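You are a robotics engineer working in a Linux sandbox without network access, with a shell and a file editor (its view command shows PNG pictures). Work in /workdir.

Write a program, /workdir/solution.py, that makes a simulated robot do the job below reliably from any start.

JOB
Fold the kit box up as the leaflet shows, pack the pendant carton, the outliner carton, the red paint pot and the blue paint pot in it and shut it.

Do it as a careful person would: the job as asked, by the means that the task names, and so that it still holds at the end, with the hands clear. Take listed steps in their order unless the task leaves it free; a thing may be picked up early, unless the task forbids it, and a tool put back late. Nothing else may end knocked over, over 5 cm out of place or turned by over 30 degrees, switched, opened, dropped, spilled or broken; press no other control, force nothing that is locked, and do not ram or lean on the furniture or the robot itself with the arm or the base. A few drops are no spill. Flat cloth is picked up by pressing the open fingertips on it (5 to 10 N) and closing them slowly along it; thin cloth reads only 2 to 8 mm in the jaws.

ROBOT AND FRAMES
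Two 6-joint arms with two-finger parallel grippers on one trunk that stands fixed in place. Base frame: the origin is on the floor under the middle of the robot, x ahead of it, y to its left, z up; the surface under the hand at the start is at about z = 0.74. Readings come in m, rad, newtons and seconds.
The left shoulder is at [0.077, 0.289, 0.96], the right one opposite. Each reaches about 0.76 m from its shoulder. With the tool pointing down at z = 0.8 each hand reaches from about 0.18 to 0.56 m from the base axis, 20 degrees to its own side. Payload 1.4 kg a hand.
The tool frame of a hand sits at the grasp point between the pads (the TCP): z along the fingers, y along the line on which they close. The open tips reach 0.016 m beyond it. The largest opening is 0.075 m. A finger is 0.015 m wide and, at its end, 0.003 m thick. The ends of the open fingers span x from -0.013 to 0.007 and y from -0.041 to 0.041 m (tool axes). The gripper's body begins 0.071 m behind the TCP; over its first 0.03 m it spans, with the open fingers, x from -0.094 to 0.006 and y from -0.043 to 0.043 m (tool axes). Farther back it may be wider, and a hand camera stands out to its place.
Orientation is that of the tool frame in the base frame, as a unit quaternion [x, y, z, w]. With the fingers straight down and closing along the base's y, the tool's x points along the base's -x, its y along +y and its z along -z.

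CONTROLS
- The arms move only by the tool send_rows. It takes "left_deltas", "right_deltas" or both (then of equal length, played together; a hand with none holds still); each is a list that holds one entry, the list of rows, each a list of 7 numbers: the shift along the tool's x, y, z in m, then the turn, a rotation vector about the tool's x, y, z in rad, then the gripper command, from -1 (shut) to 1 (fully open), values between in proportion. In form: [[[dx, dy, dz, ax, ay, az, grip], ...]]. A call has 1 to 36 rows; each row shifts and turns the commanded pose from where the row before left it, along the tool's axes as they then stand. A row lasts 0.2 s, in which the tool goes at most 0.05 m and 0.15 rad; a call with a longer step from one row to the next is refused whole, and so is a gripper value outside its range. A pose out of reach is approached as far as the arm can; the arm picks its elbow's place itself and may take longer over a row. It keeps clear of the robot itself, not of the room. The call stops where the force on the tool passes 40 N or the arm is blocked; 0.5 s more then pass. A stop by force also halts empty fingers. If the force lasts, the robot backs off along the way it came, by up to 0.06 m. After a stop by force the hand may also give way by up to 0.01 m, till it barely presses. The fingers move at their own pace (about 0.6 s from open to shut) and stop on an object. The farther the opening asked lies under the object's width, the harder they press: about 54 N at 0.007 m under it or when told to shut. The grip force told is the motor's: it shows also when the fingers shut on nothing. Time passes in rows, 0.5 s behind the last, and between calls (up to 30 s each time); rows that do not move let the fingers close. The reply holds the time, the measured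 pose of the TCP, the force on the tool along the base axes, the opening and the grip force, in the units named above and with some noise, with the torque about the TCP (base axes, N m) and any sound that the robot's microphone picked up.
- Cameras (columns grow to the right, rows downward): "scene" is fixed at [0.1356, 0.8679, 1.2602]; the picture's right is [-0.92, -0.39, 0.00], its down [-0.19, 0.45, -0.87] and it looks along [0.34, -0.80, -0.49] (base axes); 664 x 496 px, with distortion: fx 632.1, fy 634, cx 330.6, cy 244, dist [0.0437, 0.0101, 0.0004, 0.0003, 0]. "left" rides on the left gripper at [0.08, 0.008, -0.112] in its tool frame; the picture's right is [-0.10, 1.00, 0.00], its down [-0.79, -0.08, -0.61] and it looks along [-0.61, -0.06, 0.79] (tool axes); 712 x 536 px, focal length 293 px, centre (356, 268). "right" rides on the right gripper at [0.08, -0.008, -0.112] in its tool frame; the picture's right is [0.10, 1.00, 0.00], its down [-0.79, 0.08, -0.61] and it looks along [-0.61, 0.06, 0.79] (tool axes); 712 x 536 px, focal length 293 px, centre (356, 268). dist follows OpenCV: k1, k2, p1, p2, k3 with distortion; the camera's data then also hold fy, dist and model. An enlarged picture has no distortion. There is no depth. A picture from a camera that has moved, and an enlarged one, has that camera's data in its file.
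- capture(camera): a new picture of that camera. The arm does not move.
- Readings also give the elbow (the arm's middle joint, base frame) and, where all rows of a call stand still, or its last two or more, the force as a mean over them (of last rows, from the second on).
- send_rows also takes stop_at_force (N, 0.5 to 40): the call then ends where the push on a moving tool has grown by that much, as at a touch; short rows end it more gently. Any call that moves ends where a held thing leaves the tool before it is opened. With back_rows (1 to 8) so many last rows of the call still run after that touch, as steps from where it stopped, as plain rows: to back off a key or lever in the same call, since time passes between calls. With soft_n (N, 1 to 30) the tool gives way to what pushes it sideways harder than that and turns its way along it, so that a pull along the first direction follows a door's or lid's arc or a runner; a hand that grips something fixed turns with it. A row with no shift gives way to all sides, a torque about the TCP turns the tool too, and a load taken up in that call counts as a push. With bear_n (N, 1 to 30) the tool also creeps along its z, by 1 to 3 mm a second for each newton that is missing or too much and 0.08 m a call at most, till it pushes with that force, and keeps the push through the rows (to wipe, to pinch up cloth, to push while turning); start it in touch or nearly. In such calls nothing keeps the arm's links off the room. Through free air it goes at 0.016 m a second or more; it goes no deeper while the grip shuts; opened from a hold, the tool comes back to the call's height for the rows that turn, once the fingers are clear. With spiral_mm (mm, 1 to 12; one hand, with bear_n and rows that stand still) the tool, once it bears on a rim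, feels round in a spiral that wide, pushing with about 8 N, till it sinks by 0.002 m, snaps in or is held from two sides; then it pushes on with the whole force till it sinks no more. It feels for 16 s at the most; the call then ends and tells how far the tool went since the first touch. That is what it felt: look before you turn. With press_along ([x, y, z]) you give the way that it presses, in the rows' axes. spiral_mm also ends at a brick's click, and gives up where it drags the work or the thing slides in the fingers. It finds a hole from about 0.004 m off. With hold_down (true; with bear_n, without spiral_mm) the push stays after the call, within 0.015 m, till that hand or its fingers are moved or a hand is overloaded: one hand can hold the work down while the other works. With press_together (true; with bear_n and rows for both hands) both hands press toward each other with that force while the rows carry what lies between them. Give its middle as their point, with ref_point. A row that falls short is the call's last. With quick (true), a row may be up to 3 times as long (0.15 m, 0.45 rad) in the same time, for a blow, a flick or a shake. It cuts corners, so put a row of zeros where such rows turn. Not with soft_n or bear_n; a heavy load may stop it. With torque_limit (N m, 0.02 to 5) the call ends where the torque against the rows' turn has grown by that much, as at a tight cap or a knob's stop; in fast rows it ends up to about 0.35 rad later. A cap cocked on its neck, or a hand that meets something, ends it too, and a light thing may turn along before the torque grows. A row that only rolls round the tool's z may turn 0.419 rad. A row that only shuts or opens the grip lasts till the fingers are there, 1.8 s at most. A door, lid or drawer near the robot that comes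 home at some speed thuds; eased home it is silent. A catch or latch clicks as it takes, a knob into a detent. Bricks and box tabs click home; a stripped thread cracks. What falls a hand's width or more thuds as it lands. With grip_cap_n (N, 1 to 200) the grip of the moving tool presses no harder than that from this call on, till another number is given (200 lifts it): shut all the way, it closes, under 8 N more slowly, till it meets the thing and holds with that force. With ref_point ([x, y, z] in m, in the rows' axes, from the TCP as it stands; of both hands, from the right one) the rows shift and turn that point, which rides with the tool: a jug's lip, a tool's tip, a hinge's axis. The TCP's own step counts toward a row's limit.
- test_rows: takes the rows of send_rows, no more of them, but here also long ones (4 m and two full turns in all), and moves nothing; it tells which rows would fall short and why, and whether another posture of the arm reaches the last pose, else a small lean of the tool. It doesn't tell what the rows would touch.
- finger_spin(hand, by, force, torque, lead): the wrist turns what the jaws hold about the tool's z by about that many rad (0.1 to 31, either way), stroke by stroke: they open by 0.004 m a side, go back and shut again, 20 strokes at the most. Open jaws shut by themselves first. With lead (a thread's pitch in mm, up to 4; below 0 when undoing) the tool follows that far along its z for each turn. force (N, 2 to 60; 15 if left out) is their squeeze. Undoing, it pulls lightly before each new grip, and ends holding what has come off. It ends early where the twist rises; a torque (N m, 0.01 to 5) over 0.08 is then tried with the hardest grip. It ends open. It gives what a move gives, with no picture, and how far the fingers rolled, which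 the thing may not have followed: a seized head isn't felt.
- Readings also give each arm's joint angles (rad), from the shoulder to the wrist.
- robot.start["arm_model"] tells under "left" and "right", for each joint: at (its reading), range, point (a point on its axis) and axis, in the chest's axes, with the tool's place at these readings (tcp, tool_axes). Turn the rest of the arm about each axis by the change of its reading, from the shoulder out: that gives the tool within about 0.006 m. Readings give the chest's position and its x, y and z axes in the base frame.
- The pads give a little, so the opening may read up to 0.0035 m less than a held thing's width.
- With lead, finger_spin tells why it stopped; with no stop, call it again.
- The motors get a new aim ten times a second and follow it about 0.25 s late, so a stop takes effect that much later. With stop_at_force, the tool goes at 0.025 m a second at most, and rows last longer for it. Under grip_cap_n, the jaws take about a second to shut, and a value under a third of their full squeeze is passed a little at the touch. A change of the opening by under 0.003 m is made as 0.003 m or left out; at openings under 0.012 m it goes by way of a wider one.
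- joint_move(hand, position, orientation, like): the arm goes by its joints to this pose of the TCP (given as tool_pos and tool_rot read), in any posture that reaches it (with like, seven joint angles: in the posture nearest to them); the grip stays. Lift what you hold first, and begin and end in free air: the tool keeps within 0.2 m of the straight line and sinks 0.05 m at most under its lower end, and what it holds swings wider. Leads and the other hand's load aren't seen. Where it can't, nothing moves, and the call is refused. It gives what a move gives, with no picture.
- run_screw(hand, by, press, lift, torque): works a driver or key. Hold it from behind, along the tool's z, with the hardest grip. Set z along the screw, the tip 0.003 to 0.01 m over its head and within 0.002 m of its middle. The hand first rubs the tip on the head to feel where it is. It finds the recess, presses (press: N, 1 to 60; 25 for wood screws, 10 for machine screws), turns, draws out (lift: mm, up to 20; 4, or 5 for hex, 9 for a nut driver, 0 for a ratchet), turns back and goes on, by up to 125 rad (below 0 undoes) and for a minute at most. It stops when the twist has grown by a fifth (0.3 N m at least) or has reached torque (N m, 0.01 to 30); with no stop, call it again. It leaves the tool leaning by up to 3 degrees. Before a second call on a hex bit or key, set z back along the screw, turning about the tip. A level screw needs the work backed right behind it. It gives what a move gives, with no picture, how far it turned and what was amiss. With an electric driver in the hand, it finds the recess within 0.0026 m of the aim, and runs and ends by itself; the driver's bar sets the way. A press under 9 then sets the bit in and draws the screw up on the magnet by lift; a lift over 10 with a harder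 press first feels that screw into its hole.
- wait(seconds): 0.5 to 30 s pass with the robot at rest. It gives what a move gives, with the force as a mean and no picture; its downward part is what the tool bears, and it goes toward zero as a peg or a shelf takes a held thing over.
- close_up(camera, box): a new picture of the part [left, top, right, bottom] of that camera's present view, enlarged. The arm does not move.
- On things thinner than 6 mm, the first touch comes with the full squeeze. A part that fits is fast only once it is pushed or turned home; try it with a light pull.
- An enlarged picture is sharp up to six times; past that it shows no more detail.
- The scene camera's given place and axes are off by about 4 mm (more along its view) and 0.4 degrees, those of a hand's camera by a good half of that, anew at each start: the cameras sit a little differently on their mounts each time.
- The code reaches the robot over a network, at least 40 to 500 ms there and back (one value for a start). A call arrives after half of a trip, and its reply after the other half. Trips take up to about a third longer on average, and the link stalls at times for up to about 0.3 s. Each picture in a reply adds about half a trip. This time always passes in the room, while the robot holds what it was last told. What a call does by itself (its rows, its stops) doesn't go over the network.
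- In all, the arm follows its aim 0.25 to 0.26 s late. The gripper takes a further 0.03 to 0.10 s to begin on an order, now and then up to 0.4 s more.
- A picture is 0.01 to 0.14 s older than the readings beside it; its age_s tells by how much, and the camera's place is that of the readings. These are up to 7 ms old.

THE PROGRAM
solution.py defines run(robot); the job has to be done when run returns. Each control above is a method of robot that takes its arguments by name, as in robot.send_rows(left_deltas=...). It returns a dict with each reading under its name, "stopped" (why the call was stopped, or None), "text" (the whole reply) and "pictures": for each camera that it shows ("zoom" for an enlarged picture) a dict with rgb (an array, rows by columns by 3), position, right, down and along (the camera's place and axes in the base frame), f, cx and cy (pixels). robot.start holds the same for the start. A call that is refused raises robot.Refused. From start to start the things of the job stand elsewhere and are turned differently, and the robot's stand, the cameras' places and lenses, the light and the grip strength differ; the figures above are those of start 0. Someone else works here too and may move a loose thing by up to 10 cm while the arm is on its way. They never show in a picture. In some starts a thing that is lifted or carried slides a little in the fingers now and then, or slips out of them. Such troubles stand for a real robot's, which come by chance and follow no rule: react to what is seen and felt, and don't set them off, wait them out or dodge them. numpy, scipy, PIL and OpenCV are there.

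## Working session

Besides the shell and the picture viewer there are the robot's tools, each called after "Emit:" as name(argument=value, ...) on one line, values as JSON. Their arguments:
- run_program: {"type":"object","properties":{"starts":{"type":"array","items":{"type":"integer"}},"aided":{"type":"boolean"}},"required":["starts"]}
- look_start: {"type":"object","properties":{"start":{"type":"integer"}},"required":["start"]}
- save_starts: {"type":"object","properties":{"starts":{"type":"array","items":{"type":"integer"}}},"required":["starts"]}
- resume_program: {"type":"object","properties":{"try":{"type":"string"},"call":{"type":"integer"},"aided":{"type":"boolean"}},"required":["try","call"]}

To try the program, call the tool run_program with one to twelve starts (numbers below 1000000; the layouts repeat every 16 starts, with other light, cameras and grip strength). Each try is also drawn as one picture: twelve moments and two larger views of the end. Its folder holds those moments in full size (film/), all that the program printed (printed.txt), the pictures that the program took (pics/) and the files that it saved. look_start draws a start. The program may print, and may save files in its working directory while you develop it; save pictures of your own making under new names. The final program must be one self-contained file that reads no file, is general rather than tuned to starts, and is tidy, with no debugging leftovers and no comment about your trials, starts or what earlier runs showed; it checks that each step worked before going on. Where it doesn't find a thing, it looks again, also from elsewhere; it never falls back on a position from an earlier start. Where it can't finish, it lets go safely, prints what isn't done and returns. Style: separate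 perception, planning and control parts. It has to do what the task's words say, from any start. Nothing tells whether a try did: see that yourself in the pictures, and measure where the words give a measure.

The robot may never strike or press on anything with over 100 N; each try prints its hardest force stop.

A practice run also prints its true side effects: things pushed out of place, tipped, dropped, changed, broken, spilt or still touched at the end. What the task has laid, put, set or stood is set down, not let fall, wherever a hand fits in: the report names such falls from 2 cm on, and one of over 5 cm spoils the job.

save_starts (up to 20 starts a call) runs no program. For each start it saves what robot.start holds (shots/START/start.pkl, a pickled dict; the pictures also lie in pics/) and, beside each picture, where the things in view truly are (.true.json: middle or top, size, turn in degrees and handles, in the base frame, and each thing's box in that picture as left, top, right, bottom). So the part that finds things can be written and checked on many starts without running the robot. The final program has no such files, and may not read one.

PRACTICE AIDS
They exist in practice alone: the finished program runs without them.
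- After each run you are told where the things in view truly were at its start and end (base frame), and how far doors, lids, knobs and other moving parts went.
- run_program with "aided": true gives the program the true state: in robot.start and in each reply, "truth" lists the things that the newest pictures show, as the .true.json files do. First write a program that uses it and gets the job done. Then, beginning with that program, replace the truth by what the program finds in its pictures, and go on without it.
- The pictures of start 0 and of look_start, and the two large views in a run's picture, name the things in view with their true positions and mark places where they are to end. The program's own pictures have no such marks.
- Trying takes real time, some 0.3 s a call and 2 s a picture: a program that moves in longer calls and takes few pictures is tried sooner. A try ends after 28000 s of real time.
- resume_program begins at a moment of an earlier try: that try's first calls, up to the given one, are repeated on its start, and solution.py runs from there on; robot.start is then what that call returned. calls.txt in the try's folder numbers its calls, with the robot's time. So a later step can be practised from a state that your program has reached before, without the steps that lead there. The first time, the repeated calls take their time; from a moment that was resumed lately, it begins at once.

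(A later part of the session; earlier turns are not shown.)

```bash
cd /workdir; cat t/ed.py; cat dev/aid.py; cat ov.sh; cat t/s1.py
```

```text
def sub(f,a,b):
    s=open(f).read();assert s.count(a)==1,(f,a,s.count(a));open(f,'w').write(s.replace(a,b))
def between(f,a,b,new):
    s=open(f).read();i=s.index(a);j=s.index(b,i) if b else len(s);open(f,'w').write(s[:i]+new+s[j:])
B,C,D,E,F=('/workdir/src/'+n for n in('b_models.py','c_perception.py','d_planning.py','e_control.py','f_job.py'))
AID='/workdir/dev/aid.py'


# ---- development harness ----
import pickle,time,traceback
np.set_printoptions(precision=1,suppress=True,linewidth=200)
NAMES={'right side':'side+','left side':'side-','right front ear':'front ear+','left front ear':'front ear-','right back ear':'back ear+','left back ear':'back ear-','front wall':'front','wall top':'top','inner wall':'inner','back wall':'back','lid':'lid','right lid wing':'wing+','left lid wing':'wing-','lid flap':'flap'}
SHORT=lambda n:''.join(w[0] for w in n.rstrip('+-').split())+n[-1] if n[-1] in '+-' else n
_print=print
def print(*a,**k):
    if SIM: return _print(*a,**k)
    with open('log.txt','a') as f: _print(*a,file=f)
KEEP=True;VERB=set();WATCH=[];UNTIL=None;SIM=False;NOW=['']
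I=lambda v:np.round(v).astype(int)
class Spy:
    "counts calls, keeps truth, pictures and the state for resuming"
    def __init__(s,robot,start=None):
        s.r=robot;s.start=start or robot.start;s.Refused=getattr(robot,'Refused',RuntimeError);s.n=0;s.time=0;s.things={};s.ang={};s.shots=[];s.marks={};s.rig=None;s.eat(robot.start);s.log=[];s.k=0
    def eat(s,r):
        s.fresh={}
        for t in r.get('truth',[]):
            s.things[t['name']]=t
            if 'now' in t: s.fresh[NAMES[t['name'][8:]]]=t['now']
        s.ang.update(s.fresh)
    def __getattr__(s,k):
        def f(**kw):
            r=getattr(s.r,k)(**kw);s.n+=1;s.time=r.get('time_s',0) or s.time
            if r.get('heard'): print('SOUND',s.n,r['heard'])
            if r.get('stopped'): print('STOP',s.n,r['stopped'][:90])
            if k in('capture','close_up'):
                s.eat(r);pic=dict(list(r['pictures'].values())[0]);pic['rgb']=cv2.imencode('.png',pic['rgb'])[1] if KEEP and k=='capture' and pic['rgb'] is not None else None
                s.shots.append(dict(n=s.n,cam=kw['camera'],pic=pic,truth=r.get('truth'),ang=dict(s.ang),fresh=dict(s.fresh),q={h:x.q for h,x in s.rig.hands.items()},ws={h:x.opening for h,x in s.rig.hands.items()},step=NOW[0]))
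            return r
        return f
    def box(s):
        t=s.things['kit box'];return Box(turn(Z,t['yaw']),vec(t['centre'][0]*1e3,t['centre'][1]*1e3,740),{**dict.fromkeys(PANELS,0.),**s.ang})
    def mark(s,name):
        g=s.rig;g.room.misses=();s.marks[name]=dict(n=s.n,task=name,order=s.order,ang=dict(s.ang),things=dict(s.things),room=pickle.dumps(plain(g.room)),tracker=(g.tracker.state,g.tracker.covariance),clicks=g.link.clicks,readings={k:v for k,v in g.link.readings.items() if k[:4] in('left','righ')},hands={h:{k:v for k,v in vars(x).items() if k not in('link','arm')} for h,x in g.hands.items()})
    def save(s): pickle.dump(dict(shots=s.shots,marks=s.marks,log=s.log,start={**s.start,'pictures':{c:{k:v for k,v in p.items() if k!='rgb'} for c,p in s.start['pictures'].items()}}),open('data.pkl','wb'))
def plain(o):
    if hasattr(o,'__dataclass_fields__'): return ('@',type(o).__name__,{k:plain(v) for k,v in vars(o).items()})
    if isinstance(o,dict): return {k:plain(v) for k,v in o.items()}
    return o
def unplain(o):
    if isinstance(o,tuple) and len(o)==3 and isinstance(o[0],str) and o[0]=='@': return globals()[o[1]](**{k:unplain(v) for k,v in o[2].items()})
    if isinstance(o,dict): return {k:unplain(v) for k,v in o.items()}
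    return o
def restore(job,S):
    rig=job.rig;SPY.n=S['n'];SPY.ang=S['ang'];SPY.things=S['things'];vars(rig.room).update(vars(unplain(pickle.loads(S['room']))));rig.tracker.adopt(*S['tracker']);rig.link.clicks=S['clicks']
    for h,d in S['hands'].items(): vars(rig.hands[h]).update(d)
def run(robot):
    global SPY
    S=globals().get('STATE');SPY=Spy(robot,S and S['start']);job=Job(SPY);SPY.rig=job.rig;t0=time.time()
    try:
        if S: restore(job,S);job.rig.link.readings.update(S['readings']);job.rig.link.readings.update(robot.start)
        else: job.take_stock();print('table',I(job.room.table.origin[:2]),job.room.table.yaw,*[n[:3]+str(I(i.origin[:2])) for n,i in job.room.items.items()])
        tasks=job.tasks();SPY.order=[w for w,_ in tasks]
        if S: tasks.sort(key=lambda t:S['order'].index(t[0]) if t[0] in S['order'] else SPY.order.index(t[0]));tasks=tasks[[w for w,_ in tasks].index(S['task']):];SPY.order=S['order']
        for what,action in tasks:
            SPY.mark(what);NOW[0]=what;print(f'== {what} (call {SPY.n}, t {SPY.time:.0f}, real {time.time()-t0:.0f})')
            if UNTIL and UNTIL in what: break
            job.room.start_afresh();action()
        else: print('DONE')
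    except Trouble as e: print('TROUBLE',e)
    except Exception: print(traceback.format_exc())
    try:
        job.rig.withdraw()
        for h in job.rig.hands.values(): job.rig.park(h)
    except Exception as e: print('parking',e)
    print('end call',SPY.n,'t %.0f'%SPY.time)
    if not SIM: SPY.save()
def zoom(P,half=130):
    cam=SPY.start['pictures']['scene'];d=np.array(P)/1e3-cam['position'];z=d@np.array(cam['along'])
    u=cam['f']*(d@np.array(cam['right']))/z+cam['cx'];v=cam['f']*(d@np.array(cam['down']))/z+cam['cy'];r=half/1e3*cam['f']/z
    u=np.clip(u,r,664-r);v=np.clip(v,r*.75,496-r*.75)
    SPY.close_up(camera='scene',box=[float(x) for x in(u-r,v-r*.747,u+r,v+r*.747)])
def hook(owner,name,before=None,after=None):
    g=globals();orig=g[name] if owner is None else getattr(owner,name)
    def f(*a,**k):
        if before: before(*a,**k)
        r=orig(*a,**k)
        if after: after(r,*a,**k)
        return r
    g.__setitem__(name,f) if owner is None else setattr(owner,name,f)
def desc(R):
    z=-R[:,2];L=exp_rot(np.cross(Z,z)/max(np.linalg.norm(np.cross(Z,z)),1e-9)*np.arccos(np.clip(z[2],-1,1)));Y0=L.T@R@DOWN.T
    return '(%.0f %.0f,%.0f)'%(np.degrees(np.arctan2(Y0[1,0],Y0[0,0])),*np.degrees(np.arcsin(z[:2])))
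verb=lambda:any(v in NOW[0] for v in VERB)
def angles(B,names): return ' '.join(f"{SHORT(n)}={B.angles[n]:.0f}"+(f"/{SPY.fresh[n]:.0f}" if n in SPY.fresh else f"/({SPY.ang[n]:.0f})" if n in SPY.ang else '') for n in names)
SHARES=[]
def _see0(T,view,radius=24): SPY.shots[-1].setdefault('see',[]).append(dict(before=(T.state,T.covariance),radius=radius)) if SPY.shots else 0
def _scan(T,views,loose): SPY.shots[-1].setdefault('scan',[]).append(dict(before=(T.state,T.covariance),n=len(views),loose=loose)) if SPY.shots else 0
hook(Tracker,'scan',_scan)
def _see1(r,T,view,*a,**k): SHARES.append('-' if r is None else '%.0f'%(r*100))
hook(Tracker,'see',_see0,_see1)
def _insp(r,rig,box,creases=()):
    B=rig.room.box;e=B.origin[:2]-SPY.box().origin[:2] if 'kit box' in SPY.things and SPY.fresh else ''
    print('  box',I(B.origin[:2]),I(B.yaw),I(e) if len(e) else '',angles(B,[n for n in CREASES if n in creases or abs(B.angles[n]-SPY.fresh.get(n,B.angles[n]))>5]),'|',*SHARES[-14:]);SHARES.clear()
hook(Rig,'inspect',None,_insp)
hook(Rig,'sight',None,lambda r,*a,**k:SHARES.append(SHARES.pop()+'[%.0f]'%np.linalg.norm(r)) if SHARES else 0)
def _lev(lv,*a): l=lv.lever;print('  lever',l.hand,I(lv.rig.room.box.local(l.foot)[:2]),l.side,l.lean,l.most,'%.2f'%l.score)
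hook(Levering,'arrive',_lev)
TR=[]
def _land(lv,roll,inset): n=lv.lever.fold.name;TR[:]=['    %s i%.0f:'%(angles(lv.rig.room.box,[n]).split('=')[1],inset)]
hook(Levering,'land',lambda *a:(PROBE.clear(),_land(*a)))
hook(Levering,'press',None,lambda r,lv,*a,**k:TR.append('%.0f/%.0f/%.0f'%(lv.hand.opening,lv.hand.squeeze,np.linalg.norm(lv.hand.link.readings[lv.hand.name+'_contact_force']))))
def _pr(r,lv,roll,*a,**k):
    if not PROBE: return
    h=lv.hand;t=lv.lever.tip(h.opening);TR[-1]='%.1f'%(h.where(t*(1,-1,1))[2]-h.where(t)[2]-h.opening*sind(roll))
PROBE=[]
hook(Levering,'press',None,_pr);hook(Levering,'probe',lambda *a:PROBE.append(1),lambda r,*a:(PROBE.clear(),TR.append('r%.1f'%r)))
hook(Levering,'bite',None,lambda r,lv,*a:TR.append('b%.0f/%.0f'%(lv.hand.opening,lv.hand.squeeze)))
hook(Levering,'leave',lambda *a:print(*TR))
hook(Rig,'withdraw',lambda *a:print('    withdraw',*TR) if TR else 0);hook(Levering,'leave',None,lambda *a:TR.clear())
def true_tool(rig,h,names=()):
    "tool pose in the box frame, from a picture"
    T=rig.tracker;keep=T.state,T.covariance;v=rig.view(h);B=T.box().folded({n:SPY.fresh[n] for n in names if n in SPY.fresh});T.expect(B,5,2)
    T.reset(T.ERRORS[h.name][Arm.LOCAL],GIVE*-h.arm.torques(h.q,h.force,h.tip),.02);st,_,met=T.fit(v,T.state,(24,16,10,6,4,3));p,R=h.arm.true_pose(v.q,st[T.ERRORS[h.name]]);B=T.box(st);T.adopt(*keep)
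    return B.local(p),B.R.T@R,B,met.mean() if len(met) else 0
def _press(r,lv,roll,*a,**k):
    if not verb(): return
    h=lv.hand;l=lv.lever;names=[n for n in CREASES if n in NOW[0]];p,R,B,m=true_tool(lv.rig,h,names);w=h.opening;out=lv.rig.room.box.R.T@l.out
    a,b=p+R@l.tip(w),p+R@(l.tip(w)*(1,-1,1));f=lv.rig.room.box.local(l.fold.foot(lv.rig.room.box,l.place,0));Rr=h.arm.true_pose(h.q-GIVE*h.arm.torques(h.q,h.force,h.tip))[1]
    print(f'    r{roll:.0f} read {np.degrees(np.arcsin(-l.side*Rr[2,1])):.1f} true {np.degrees(np.arcsin(-l.side*R[2,1])):.1f} w{w:.1f} f{h.squeeze:.1f} anchor out {(a-f)@out:.1f} z {a[2]:.1f} free out {(b-f)@out:.1f} z {b[2]:.1f} slid {(B.origin-lv.rig.room.box.origin)@l.out:.0f} F',I(h.link.readings[h.name+'_contact_force']),'%.0f%%'%(100*m),*['%.0f'%SPY.fresh.get(n,-99) for n in names])
hook(Levering,'press',None,_press)
def _push(pu,*a): p=pu.plan;print('  push',p.hand,'%.2f'%p.score,desc(p.path[1].R),desc(p.path[len(p.path)//2].R),*(['hold',I(pu.box.local(p.holder.p)[:2]),desc(p.holder.R)] if p.holder else []))
hook(Pushing,'hold_down',_push);hook(Pushing,'stop_with',_push)
def _step(r,pu,goal):
    if not verb(): return
    h=pu.hand;B=pu.box;zoom(h.where()-10*Z,120);W=WATCH or [n for n in CREASES if SPY.fresh.get(n,0)>3]
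    print('   ',I(B.local(goal.p)),'e',I(B.local(h.where())-B.local(goal.p+pu.shift)),'F',I(h.pushing()@B.R),'sl',I((pu.slid()@B.R)[:2]),I(B.local(SPY.box().origin)[:2]),' '.join(f"{SHORT(n)}={SPY.fresh[n]:.0f}" for n in W if n in SPY.fresh))
hook(Pushing,'step',None,_step)
hook(None,'slide_box',lambda rig,p:print('  slide',p.hand,'%.2f'%p.score,I(rig.room.box.local(p.path[1].p)),'by',I(p.path[-2].p-p.path[1].p)[:2]))
def _car(c): p=c.plan;print('  carry',p.item.name[:4],p.hand,'%.2f'%p.score,I(p.item.origin[:2]),desc(p.goal(p.item).R),'->',I(p.target.origin),desc(p.goal(p.target).R))
hook(Carrying,'run',_car)
def _item(r,view,item,*a):
    t=SPY.things.get(item.name);print('    seen',r and (I(r.origin-item.origin)[:2],I(r.yaw-item.yaw)),'w%.1f'%view.opening,*(['true',I(np.array(t['centre'])*1e3-item.origin-item.size[2]/2*Z),t['tilt']] if t else []))
hook(None,'measure_item',None,_item)
def _sq(r,la,cap):
    if not verb(): return
    h,o=la.hand,la.holder;B=la.box;zoom(B.at(0,-78,40),110);F=lambda x:I(-np.array(x.link.readings[x.name+'_contact_force'])@B.R)
    print('    cap',cap,'w%.1f S%.0f'%(h.opening,h.squeeze),'pin',I(B.local(h.where())),F(h),'oth',np.round(B.local(o.where()),1),I(o.force[2]),I(o.pushing()@B.R),F(o),'lag',I(np.linalg.norm(o.arm.pose(o.command)[0]-o.arm.pose(o.q)[0])),'box',I(B.local(SPY.box().origin)[:2]),' '.join(f"{SHORT(n)}={SPY.fresh[n]:.0f}" for n in('front','top','inner','side+','side-') if n in SPY.fresh))
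hook(Latching,'squeeze',None,_sq);hook(Latching,'pinch',None,lambda r,la:_sq(r,la,'pinched'))
hook(Latching,'press_home',lambda la:print('    press',desc(la.press.R)))
hook(None,'pull_item',lambda rig,p,it:print('  pull',it.name[:4],p.hand,'%.2f'%p.score,I(it.origin[:2]),desc(p.path[0].R),'->',I(p.path[2].p[:2])))
def _mf(r,v,B): print('    flap %.0f'%r,'edge',I(np.array(flap_edge(B.folded({'flap':r})))))
hook(None,'measure_flap',None,_mf)
def _meas(r,cl,ang): r=cl.rig.room.box;print('    ajar',I(cl.box.local(r.origin)[:2]),I(r.origin[:2]-SPY.box().origin[:2]),angles(r,['back','lid','flap']),'edge',I(np.array(flap_edge(r))),SHARES[-1])
hook(Closing,'measure',None,_meas)
def _sw(r,h,*a):
    if np.abs(h.lag()).max()>.025: print('    lag',h.name,np.round(h.lag()*1e3))
hook(Hand,'swing',None,_sw);hook(Hand,'regain',lambda h:print('    regain',h.name,np.round(h.lag()*1e3)))
for d in $(ls -dv runs/$1_*); do echo "# $d $(grep -c . $d/log.txt) $(tail -1 $d/log.txt)"; awk '/^==/{s=$0; sub(/ \(.*/,"",s)} /Trying again|TROUBLE|Traceback|Error|DONE|STOP|regain|SOUND.*thud/{ if ($0 !~ /left the tool/) print "   ",s,":",substr($0,1,130)}' $d/log.txt; done
import sys;sys.path.insert(0,'/workdir')
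from sim import *
from multiprocessing import Pool
G=load();globals().update({k:v for k,v in G.items() if k[0]!='_' and k not in('load','run')})
st=pickle.load(open('/workdir/shots/9/start.pkl','rb'));A={h:Arm(h,st) for h in HANDS}
def box(x,y,yaw,ang): return Box(turn(Z,yaw),vec(x,y,740)).folded(ang)
def f(c):
    name,x,y,yaw=c
    return plan_ear(A,Room(box(x,y,yaw,{'side+':78,'side-':78,'inner':46})),name).score
def desc(R):
    z=-R[:,2];L=exp_rot(np.cross(Z,z)/max(np.linalg.norm(np.cross(Z,z)),1e-9)*np.arccos(np.clip(z[2],-1,1)));Y0=L.T@R@DOWN.T
    return '(%.0f %.0f,%.0f)'%(np.degrees(np.arctan2(Y0[1,0],Y0[0,0])),*np.degrees(np.arcsin(z[:2])))
if __name__=='__main__':
  for x in (360,400):
    for name in('front ear-','front ear+','back ear-','back ear+'):
        t=time.time();B=box(x,37,0,{'side+':78,'side-':78,'inner':46});p=plan_ear(A,Room(B),name)
        print(x,name,p.hand,'%.2f'%p.score,'%.1fs'%(time.time()-t),*[desc(g.R) for g in p.path],'hold',B.local(p.holder.p),desc(p.holder.R))
def why(arm,room,path,ignore=(),others=None):
    out=[]
    for g in path:
        q=arm.true_joints(g.p-g.R@g.tip,g.R);mg=np.nan_to_num(np.minimum(q-arm.limits[0],arm.limits[1]-q),nan=-9)
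        if mg.min()<.1: out.append('far' if mg.min()<-8 else 'q%d:%.2f'%(mg.argmin()+1,mg.min()));continue
        m,r=arm.spheres(q,g.grip or 0);m=m[FINGER_ENDS:];r=r[FINGER_ENDS:]
        c={'table':m[:,2]-740,'body':room.body_distance(m)+5}
        if room.box is not None: c|={n:room.box.distance(m,[k for k in PANELS if k!=n]) for n in PANELS if n not in ignore}
        if others is not None: c['other']=sphere_distance(m,others)
        k=min(c,key=lambda k:(c[k]-r).min());v=(c[k]-r).min();out.append('.' if v>10 else '%s#%d:%.0f'%(k,(c[k]-r).argmin()+FINGER_ENDS,v))
    return ' '.join(out)
def spy_paths():
    orig=G['plan_push']
    def pp(arms,room,paths,costs,places,ignore,*a):
        for h in HANDS:
            for p in paths[1::2]+paths[2::5]: print(h[0],desc(p[0].R),why(arms[h],room,p,ignore)[:200])
        return orig(arms,room,paths,costs,places,ignore,*a)
    G['plan_push']=pp
def room_of(B,corner=(200,-550),yaw=0): return Room(B,table=Table(vec(*corner,740),yaw))
def marked(run,task):
    "arms and room at a mark of a real run"
    D=pickle.load(open(f'/workdir/runs/{run}/data.pkl','rb'));S=[v for k,v in D['marks'].items() if task in k][0]
    def un(o):
        if isinstance(o,tuple) and len(o)==3 and isinstance(o[0],str) and o[0]=='@': return G[o[1]](**{k:un(v) for k,v in o[2].items()})
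        return {k:un(v) for k,v in o.items()} if isinstance(o,dict) else o
    arms={h:Arm(h,D['start']) for h in HANDS};T=Tracker(arms);T.adopt(*S['tracker'])
    return arms,un(pickle.loads(S['room'])),D
```

```bash
cd /workdir; cat src/d_planning.py | head -420
```

```text
# ======================================================================================
# Planning
# ======================================================================================

@dataclass
class Goal:
    """Where a point of the tool is to go. What is None stays as it is."""
    p: np.ndarray = None
    R: np.ndarray = None
    tip: np.ndarray = None
    grip: float = None
    force: np.ndarray = field(default_factory=lambda: np.zeros(3))
    speed: float = 25.0  # mm a row
    dwell: float = 0.0  # seconds; a crease that is held for a while springs back less


@dataclass
class Room:
    """What is known of the things around the robot."""
    box: Box = None
    items: dict = field(default_factory=dict)
    table: Table = None
    leaflet: Leaflet = None
    floor: float = TABLE
    caution: float = 0.0  # more room that the hands leave to the robot itself, after it refused a move
    attempt: int = 0  # at the present step
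    misses: tuple = ()  # its plans that had no effect

    def start_afresh(self):
        self.caution, self.attempt, self.misses = 0.0, 0, ()

    def whims(self, count):
        """Random costs, so that a step that went wrong is tried in another way."""
        return np.random.default_rng(self.attempt).uniform(0, 0.12 * min(self.attempt, 3), count)

    def scenery_distance(self, points):
        nearest = np.full(points.shape[:-1], 999.0)
        if self.table is not None:
            nearest = self.table.wall_distance(points)
        return nearest if self.leaflet is None else np.minimum(nearest, self.leaflet.distance(points) - 8)

    def body_distance(self, points):
        x, y, z = np.moveaxis(points, -1, 0)
        posts = np.maximum(np.hypot(x - Arm.MOUNT[0], np.abs(y) + Arm.MOUNT[1]) - POST_RADIUS, z - POST_TOP)
        return np.minimum(np.maximum(x - BEAM_FRONT, z - BEAM_TOP), posts) - self.caution

    def clearance(self, middles, radii, ignore=(), others=None, working=True):
        """Least gap between spheres and the room. While working, the fingers' ends may touch table and box."""
        gap = middles[..., 2] - self.floor
        if self.box is not None:
            gap = np.minimum(gap, self.box.distance(middles, ignore))
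        if working:
            gap[..., :FINGER_ENDS] = 999.0
        gap = np.minimum(gap, np.minimum(self.body_distance(middles) + 5, self.scenery_distance(middles)))
        for name, item in self.items.items():
            if name not in ignore:
                gap = np.minimum(gap, item.distance(middles))
        if others is not None:
            gap = np.minimum(gap, sphere_distance(middles, others) - self.caution)
        return (gap - radii).min(-1)

    def footing(self, box):
        """How far the box is from standing badly: too near the wall or the leaflet, or too far over the edge."""
        base = np.array([box.at(x, y, 0) for x, y in PANELS["base"].outline])
        return min(self.scenery_distance(box.cloud()).min() - 20, self.table.support(base).min() + 15)

    def supported(self, places):
        """Those places (x, y) of the box that can be pressed on."""
        points = np.array([self.box.at(x, y, CARD) for x, y in places])
        return points[self.table.support(points) > 8]


def sphere_distance(points, spheres):
    flat = points.reshape(-1, 3).astype(np.float32) - 500
    middles = spheres[:, :3].astype(np.float32) - 500
    nearest = np.empty(len(flat))
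    for i in range(0, len(flat), 4000):
        part = flat[i:i + 4000]
        squared = (part ** 2).sum(1)[:, None] + (middles ** 2).sum(1) - 2 * part @ middles.T
        nearest[i:i + 4000] = (np.sqrt(np.maximum(squared, 0)) - spheres[:, 3]).min(1)
    return nearest.reshape(points.shape[:-1])


def ease(arm, room, p, R, tip, opening, force=None, room_for=12.0, **around):
    """How freely an arm takes poses: 1 with room to spare, below 0 where it cannot."""
    q = arm.true_joints(p - apply(R, tip), R)
    margin = arm.margin(q)
    reached = margin > 0
    score = np.minimum(margin / 0.2, 1.0)
    if reached.any():
        middles, radii = arm.spheres(q[reached], opening)
        gap = room.clearance(middles, radii, **around)
        if force is not None:
            pressing = q[reached] + arm.torques(q[reached], force, np.broadcast_to(tip, q.shape[:-1] + (3,))[reached]) / STIFFNESS
            body = room.body_distance(arm.spheres(pressing, opening)[0]) - radii
            gap = np.minimum(gap, np.minimum(body.min(-1) - 6, arm.margin(pressing) * 100))
            bent = pressing - q[reached]  # the robot stops when a joint is too far behind
            gap = np.minimum(gap, (0.42 - np.hypot(bent[:, 1:4].sum(1), bent[:, 4])) * 120)
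            gap = np.minimum(gap, (150 - np.linalg.norm(arm.pose(pressing)[0] - arm.pose(q[reached])[0], axis=1)) / 2)
        score[reached] = np.minimum(score[reached], gap / room_for)
    return score


def plan_route(arm, room, start, end, opening, margin=30.0, **around):
    """Joint angles through which the arm gets from start to end in free air."""
    def gaps(a, b, count):
        q = a[..., None, :] + (b - a)[..., None, :] * np.linspace(0, 1, count)[:, None]
        return room.clearance(*arm.spheres(q, opening), working=False, **around)

    ends = gaps(start, end, 2)
    wanted = np.minimum(margin, np.minimum(ends[0] - 2 + np.arange(24) * 4.0, ends[1] - 2 + np.arange(24)[::-1] * 4.0))
    if (gaps(start, end, 24) >= wanted).all():
        return [end]
    random = np.random.default_rng(0)
    vias = start + (end - start) * random.uniform(0, 1, (150, 1))
    vias += random.normal(0, 1, (150, 6)) * vec(0.3, 0.3, 0.3, 0.3, 0.3, 0.4) * random.uniform(0.3, 1.5, (150, 1))
    vias = vias[arm.margin(vias) > 0.1]
    along = np.concatenate([gaps(start + 0 * vias, vias, 12), gaps(vias, end + 0 * vias, 12)], 1)
    length = np.linalg.norm(vias - start, axis=1) + np.linalg.norm(vias - end, axis=1)
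    shortfall = np.maximum(wanted - along, 0).max(1)
    return [vias[np.argmin(shortfall + 3 * length)], end]


def plan_view(arms, room, target, opening, others, cost):
    """The hand and the joint angles for a picture of the target. Their cost is a function of both."""
    turns, options = downward_turns(30, (-24, 0, 24))[0], []
    for hand, arm in arms.items():
        eyes = target - 280 * turns @ arm.lens_turn @ unit(vec(0, -0.4, 1))
        p = eyes - turns @ arm.lens
        easy = ease(arm, room, p, turns, 0 * X, opening, working=False, others=others[hand], room_for=30.0)
        options += [(hand, q) for q in arm.true_joints(p, turns)[easy > 0.7]]
    if not options:
        raise Trouble("no hand can get a view")
    return min(options, key=lambda option: cost(*option))


# --- Folding a panel that lies on the table, with one hand -----------------------------

@dataclass
class Fold:
    """How a panel is taken. An inset is the way from its crease to the finger that stands on its parent."""
    name: str
    depth: float  # from its crease to its edge
    places: tuple  # along the crease
    first_inset: float
    far_inset: float  # once the panel is half up
    last: float  # the farthest that it is to be folded
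    spare: float = 0.0  # by which the jaws shut farther for that
    squeeze: float = 8.5  # and how hard
    nose: float = 8.0  # the lean with which a pad holds its edge best while it lies flat
    SLACK = 8.0  # between the free finger and the edge

    def span(self, angle, inset):
        return inset + self.depth * cosd(angle)

    def narrowest(self, roll, inset):
        """The opening of the rolled jaws at which they have folded the panel as far as it is to go."""
        return inset * cosd(roll) + self.depth * cosd(self.last - roll)

    def inset(self, angle):
        return min(self.first_inset if angle < 8 else self.far_inset, MAX_OPENING - self.SLACK - self.span(angle, 0))

    def foot(self, box, place, inset):
        pivot, _, out, _ = box.crease(self.name)
        return pivot + CARD / 2 * Z + place * box.R[:, :2] @ np.abs(PANELS[self.name].axis) - inset * unit(out * (1, 1, 0))


@dataclass
class Lever:
    """One finger stands on the parent panel; the other takes the panel's edge, and the hand rolls."""
    hand: str
    fold: Fold
    place: float
    foot: np.ndarray  # where that finger stands
    axis: np.ndarray
    out: np.ndarray
    side: int  # the finger that stands
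    lean: float  # along the crease
    press: float = 23.0  # holds the blank on the table
    most: float = 0.0  # largest roll
    score: float = -np.inf

    def turn(self, roll):
        y = -self.side * self.out
        upright = np.stack([np.cross(y, -Z), y, -Z], 1)
        return turn(self.axis, roll) @ turn(self.out, self.lean) @ upright

    def tip(self, opening):
        return fingertip(self.side, opening, -6.0 * np.sign(round(self.turn(0)[2, 0], 2)))

    def cost(self, flat, misses):
        nose, liked = self.side * self.lean, self.fold.nose
        alike = sum(0.25 + 0.3 * (miss.lean == self.lean) for miss in misses if (miss.hand, miss.side) == (self.hand, self.side))
        return alike + (0.6 * (nose < 0) + abs(nose - liked) / (150 if liked else 20) if flat else abs(nose) / 150)


ROLLS = {42: 0.0, 36: 0.1, 30: 0.3, 25: 0.6}  # and their costs


def plan_lever(arms, room, fold, others):
    """The best way to lever a panel up."""
    angle = room.box.angles[fold.name]
    axis, out = (unit(each * (1, 1, 0)) for each in room.box.crease(fold.name)[1:3])
    feet = {place: fold.foot(room.box, place, (fold.inset(angle) + fold.far_inset) / 2) for place in fold.places}
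    span = MAX_OPENING if angle < 8 else 0  # a flat panel is taken from the table
    feet = {place: foot for place, foot in feet.items() if room.table.support(np.array([foot, foot + span * out])).min() > 12}
    leans = np.arange(-3, 4) * (4 if angle < 8 else 10)
    best = Lever("", fold, 0, None, axis, out, 0, 0)
    for hand, arm in arms.items() if feet else ():
        levers = [Lever(hand, fold, place, feet[place], axis, out, side, lean)
                  for place, side, lean in itertools.product(feet, (1, -1), leans)]

        def score(roll, opening, height=0.0):
            return ease(arm, room, np.array([lever.foot + height * Z for lever in levers]),
                        np.array([lever.turn(roll) for lever in levers]),
                        np.array([lever.tip(opening) for lever in levers]), opening,
                        None if height else -Lever.press * Z, ignore=family(fold.name), others=others[hand])

        flat = np.minimum(score(-4, MAX_OPENING), score(-4, MAX_OPENING, 45))
        costs = np.array([lever.cost(angle < 8, room.misses) for lever in levers]) + room.whims(len(levers))
        for roll, cost in ROLLS.items():
            free = np.minimum(flat, np.minimum(score(roll, 62), score(roll, 20)))
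            total = free + 0.3 - cost - costs
            total = np.where(free > 0.3, np.where(total > 0.2, total, 0.2 * np.exp(total - 0.2)), free - 9)
            if total.max() > best.score:
                best = replace(levers[total.argmax()], most=roll, score=total.max())
    return best


# --- Folding with two hands: one holds the blank down, the other pushes ------------------

HOLD = 26.0
STANDOFF = 45.0


@dataclass
class Push:
    hand: str
    path: list  # goals; their forces are the expected ones
    holder: Goal
    score: float


def rate_paths(arm, room, paths, **around):
    """For paths of equal length, the ease of the hardest pose of each."""
    score = np.ones(len(paths))
    for goals in zip(*paths):
        alive = np.flatnonzero(score > 0)
        if len(alive):
            p, R, tip = (np.array([getattr(goals[i], key) for i in alive]) for key in ("p", "R", "tip"))
            score[alive] = np.minimum(score[alive], ease(arm, room, p, R, tip, goals[0].grip, **around))
    return score


def swept_spheres(arm, path):
    return np.concatenate([np.column_stack(arm.spheres(arm.true_joints(goal.p - goal.R @ goal.tip, goal.R), goal.grip))
                           for goal in path])


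def downward_turns(yaw_step=30, leans=(-35, -18, 0, 18, 35)):
    """Orientations of a tool that points down, and how far each leans."""
    grid = [(yaw, x, y) for yaw in range(-150, 151, yaw_step) for x in leans for y in leans if np.hypot(x, y) < 40]
    return np.array([tool_turn(*each) for each in grid]), np.array([np.hypot(x, y) for _, x, y in grid])


def lowest_tip(R):
    """The corner of the shut fingers that meets a level surface."""
    return TIP - 6.0 * np.clip(R[..., 2, :1] / 0.05, -1, 1) * X


def plan_hold(arm, room, places, turns_and_leans=None, force=HOLD):
    """The ways in which a hand can press on one of the places. Gives a function that chooses among them."""
    turns, leans = turns_and_leans or downward_turns()
    feet, R = np.repeat(places, len(turns), 0), np.tile(turns, (len(places), 1, 1))
    costs = 0.004 * np.tile(leans, len(places)) + 0.02 * np.repeat(np.arange(len(places)), len(turns))
    scores = np.minimum(ease(arm, room, feet, R, lowest_tip(R), 0, -force * Z),
                        ease(arm, room, feet + STANDOFF * Z, R, lowest_tip(R), 0))
    order = np.argsort(costs - scores)[:min(250, (scores > 0.2).sum())]
    q = arm.true_joints(feet - apply(R, lowest_tip(R)), R)[order]
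    commanded = q + arm.torques(q, -force * Z, TIP) / STIFFNESS  # the robot keeps these poses apart, too
    middles, radii = arm.spheres(np.stack([q, commanded], 1), 0)

    def best(other_spheres, limit):
        if not len(order):
            return Goal(), -np.inf
        gap = ((sphere_distance(middles, other_spheres) - radii).min(-1) + (0, 14)).min(-1)
        total = np.minimum(np.minimum(scores[order], limit), (gap - 5 - room.caution) / 25) - costs[order]
        i = order[total.argmax()]
        return Goal(feet[i], R[i], lowest_tip(R[i])), total.max()

    return best


def plan_push(arms, room, paths, costs, places, ignore):
    """Chooses the pushing hand, one of the paths, and where and how the other hand holds."""
    best, costs = Push("", [], Goal(), -np.inf), costs + room.whims(len(costs)) / 2
    for hand, other in (HANDS, HANDS[::-1]):
        pushing = rate_paths(arms[hand], room, paths, ignore=ignore)
        if pushing.max() < 0.2:
            continue
        hold = plan_hold(arms[other], room, places)
        for i in np.argsort(costs - pushing)[:8]:
            if pushing[i] > 0:
                holder, score = hold(swept_spheres(arms[hand], paths[i]), pushing[i])
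                if score - costs[i] > best.score:
                    best = Push(hand, paths[i], holder, score - costs[i])
    return best


def overhang(turns, direction, height):
    """How far the shut fingers, at a height over their tips, are ahead of them in a level direction."""
    def ahead(up):
        half, back = np.interp(up, (0, 25, 48, 72), (3, 6, 14, 23)), -7 - up * 0.93
        return (way @ np.array([(x, y, TIP[2] - up) for x in (6, back) for y in (half, -half)]).T).max(1)

    way = transposed(turns) @ direction
    return ahead(height) - ahead(0)


@dataclass
class Stroke:
    """A goal for the shut fingertips, with what their shafts should keep to."""
    goal: Goal
    facing: np.ndarray = None  # level direction in which the card stands
    edge: float = 0.0  # height of the card's edge over the tips
    allowed: float = 0.0  # overhang that does no harm
    weight: float = 0.01  # cost of each mm more


def cheapest_chain(costs, steps):
    """One column of costs for each row, such that the costs and the steps between them are least."""
    total, links = costs[0], []
    for row in costs[1:]:
        options = total[:, None] + steps
        links.append(options.argmin(0))
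        total = options.min(0) + row
    chain = [total.argmin()]
    for link in links[::-1]:
        chain.append(link[chain[-1]])
    return chain[::-1]


def plan_strokes(arms, room, strokes, places, ignore):
    """Chooses the pushing hand, its orientation at each stroke, and where and how the other hand holds."""
    turns, leans = downward_turns(15, (-30, -20, -10, 0, 10, 20, 30))
    quaternions = Rotation.from_matrix(turns).as_quat()
    apart = np.degrees(2 * np.arccos(np.clip(np.abs(quaternions @ quaternions.T), 0, 1)))
    yaw = np.repeat(np.arange(-150, 151, 15), len(turns) // 21)
    steps = np.where((apart < 35) & (np.abs(yaw - yaw[:, None]) < 50), 0.004 * apart + 0.03 * (apart > 1), np.inf)
    points, costs = [], []
    for stroke in strokes:
        over = 0 * leans if stroke.facing is None else overhang(turns, stroke.facing, stroke.edge)
        points.append(stroke.goal.p - np.maximum(over, 0)[:, None] * (0 * X if stroke.facing is None else stroke.facing))
        costs.append(0.002 * leans + stroke.weight * np.maximum(over - stroke.allowed, 0) * (stroke.facing is not None))
    points, costs, rows = np.array(points), np.array(costs) + room.whims(len(turns)) / 3, np.arange(len(strokes))
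    best = Push("", [], Goal(), -np.inf)
    for hand, other in (HANDS, HANDS[::-1]):
        free = np.array([ease(arms[hand], room, p, turns, TIP, 0, ignore=ignore) for p in points])
        if free.max(1).min() < 0.2:
            continue
        hold, eased = plan_hold(arms[other], room, places), free
        for _ in range(2):
            chain = cheapest_chain(costs + 1.5 * (1 - eased) ** 2 + 9 * (eased < 0.15), steps)
            path = [replace(stroke.goal, p=p[j], R=turns[j], tip=TIP, grip=0.0)
                    for stroke, p, j in zip(strokes, points, chain)]
            if free[rows, chain].min() < 0:
                break
            holder, score = hold(swept_spheres(arms[hand], path), free[rows, chain].min())
            score -= costs[rows, chain].max()
            if score > best.score:
                best = Push(hand, path, holder, score)
            if holder.p is None or score > 0.55:
                break
            grown = swept_spheres(arms[other], [replace(holder, grip=0.0)]) + (0, 0, 0, 15)
            eased = np.array([ease(arms[hand], room, p, turns, TIP, 0, ignore=ignore, others=grown) for p in points])
    return best


def plan_ear(arms, room, name):
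    """A fingertip sweeps the ear round its crease, far past square. It pushes low, or it would fold the side
    instead. The side gives way a little all the same; after a front ear, the finger rights it."""
    box, side, end = room.box, 1 if name[-1] == "+" else -1, 1 if name.startswith("back") else -1
    edge, first = 76.5 + 53 * cosd(box.angles["side" + name[-1]]), box.angles[name]

    def stroke(x, y, z, angle=None, push=0.0, allowed=0.0, weight=0.01, dwell=0.0):
        facing = None if angle is None else box.R @ vec(-side * cosd(angle), -end * sind(angle), 0)
        goal = Goal(box.at(side * x, end * y, z), dwell=dwell, force=push * facing if push else 0 * X)
        return Stroke(goal, facing, max(53 - z, 0), allowed, weight)

    def sweep(angle, push=1.0, dwell=0.0, off=5.0, z=None):
        early = angle < 60
        return stroke(80 - 39 * sind(angle) + off * cosd(angle), 78 + 36 * cosd(angle) + off * sind(angle),
                      z or min(15 + angle / 12, 21), angle, push, -3 if early else 8, 0.04 if early else 0.015, dwell)

    if first < 25:
        way = [stroke(edge + 20, 118, 85), stroke(edge + 20, 118, 15, 0), stroke(85, 118, 15, 0, 0.7, -3, 0.04)]
    else:
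        way = [sweep(first, 0, off=28, z=85), sweep(first, 0, off=28)]
    way += [sweep(angle) for angle in (25, 50, 75, 100, 120, 135) if angle > first]
    way += [sweep(157, dwell=14), sweep(120, 0), sweep(85, 0), stroke(34, 96, 45), stroke(34, 96, 100)]
    if end < 0:
        way += [stroke(116, 60, 100), stroke(112, 60, 42, 0, 0, 8), stroke(95, 60, 42, 0, 0, 8),
                stroke(78, 60, 42, 0, 1.2, 8, dwell=2), stroke(102, 60, 46, 0, 0, 8), stroke(102, 60, 100)]
    places = [(x, end * y) for y in (-40, -70, -108) for x in (0, -side * 35, side * 35)]
    return plan_strokes(arms, room, way, room.supported(places), [name])


def ways_across(box, way, x=0.0, asides=(-35, -28, -20, -10, 0, 10, 20)):
    """The paths that follow a way in the box's middle plane with the jaws closing along it, and their costs.
    A row of the way holds y, z, the lean toward +y, the opening, the finger that is meant (+1, -1, 0 for
    their middle), the force along y and z, and the dwell."""
    variants, away = list(itertools.product((1, -1), asides)), np.sign(box.R[0, 0])
    paths = [[Goal(box.at(away * x, y, z), box.R @ turn(X, -lean) @ tool_turn(90 - 90 * side, away * aside),
                   fingertip(side * finger, opening), opening, box.R @ vec(0, along, upward), dwell=dwell)
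              for y, z, lean, opening, finger, along, upward, dwell in way] for side, aside in variants]
    return paths, np.array([0.006 * (abs(aside) - np.abs(asides).min()) for _, aside in variants])


def plan_across(arms, room, way, places, ignore, *placing):
    return plan_push(arms, room, *ways_across(room.box, way, *placing), room.supported(places), ignore)
```

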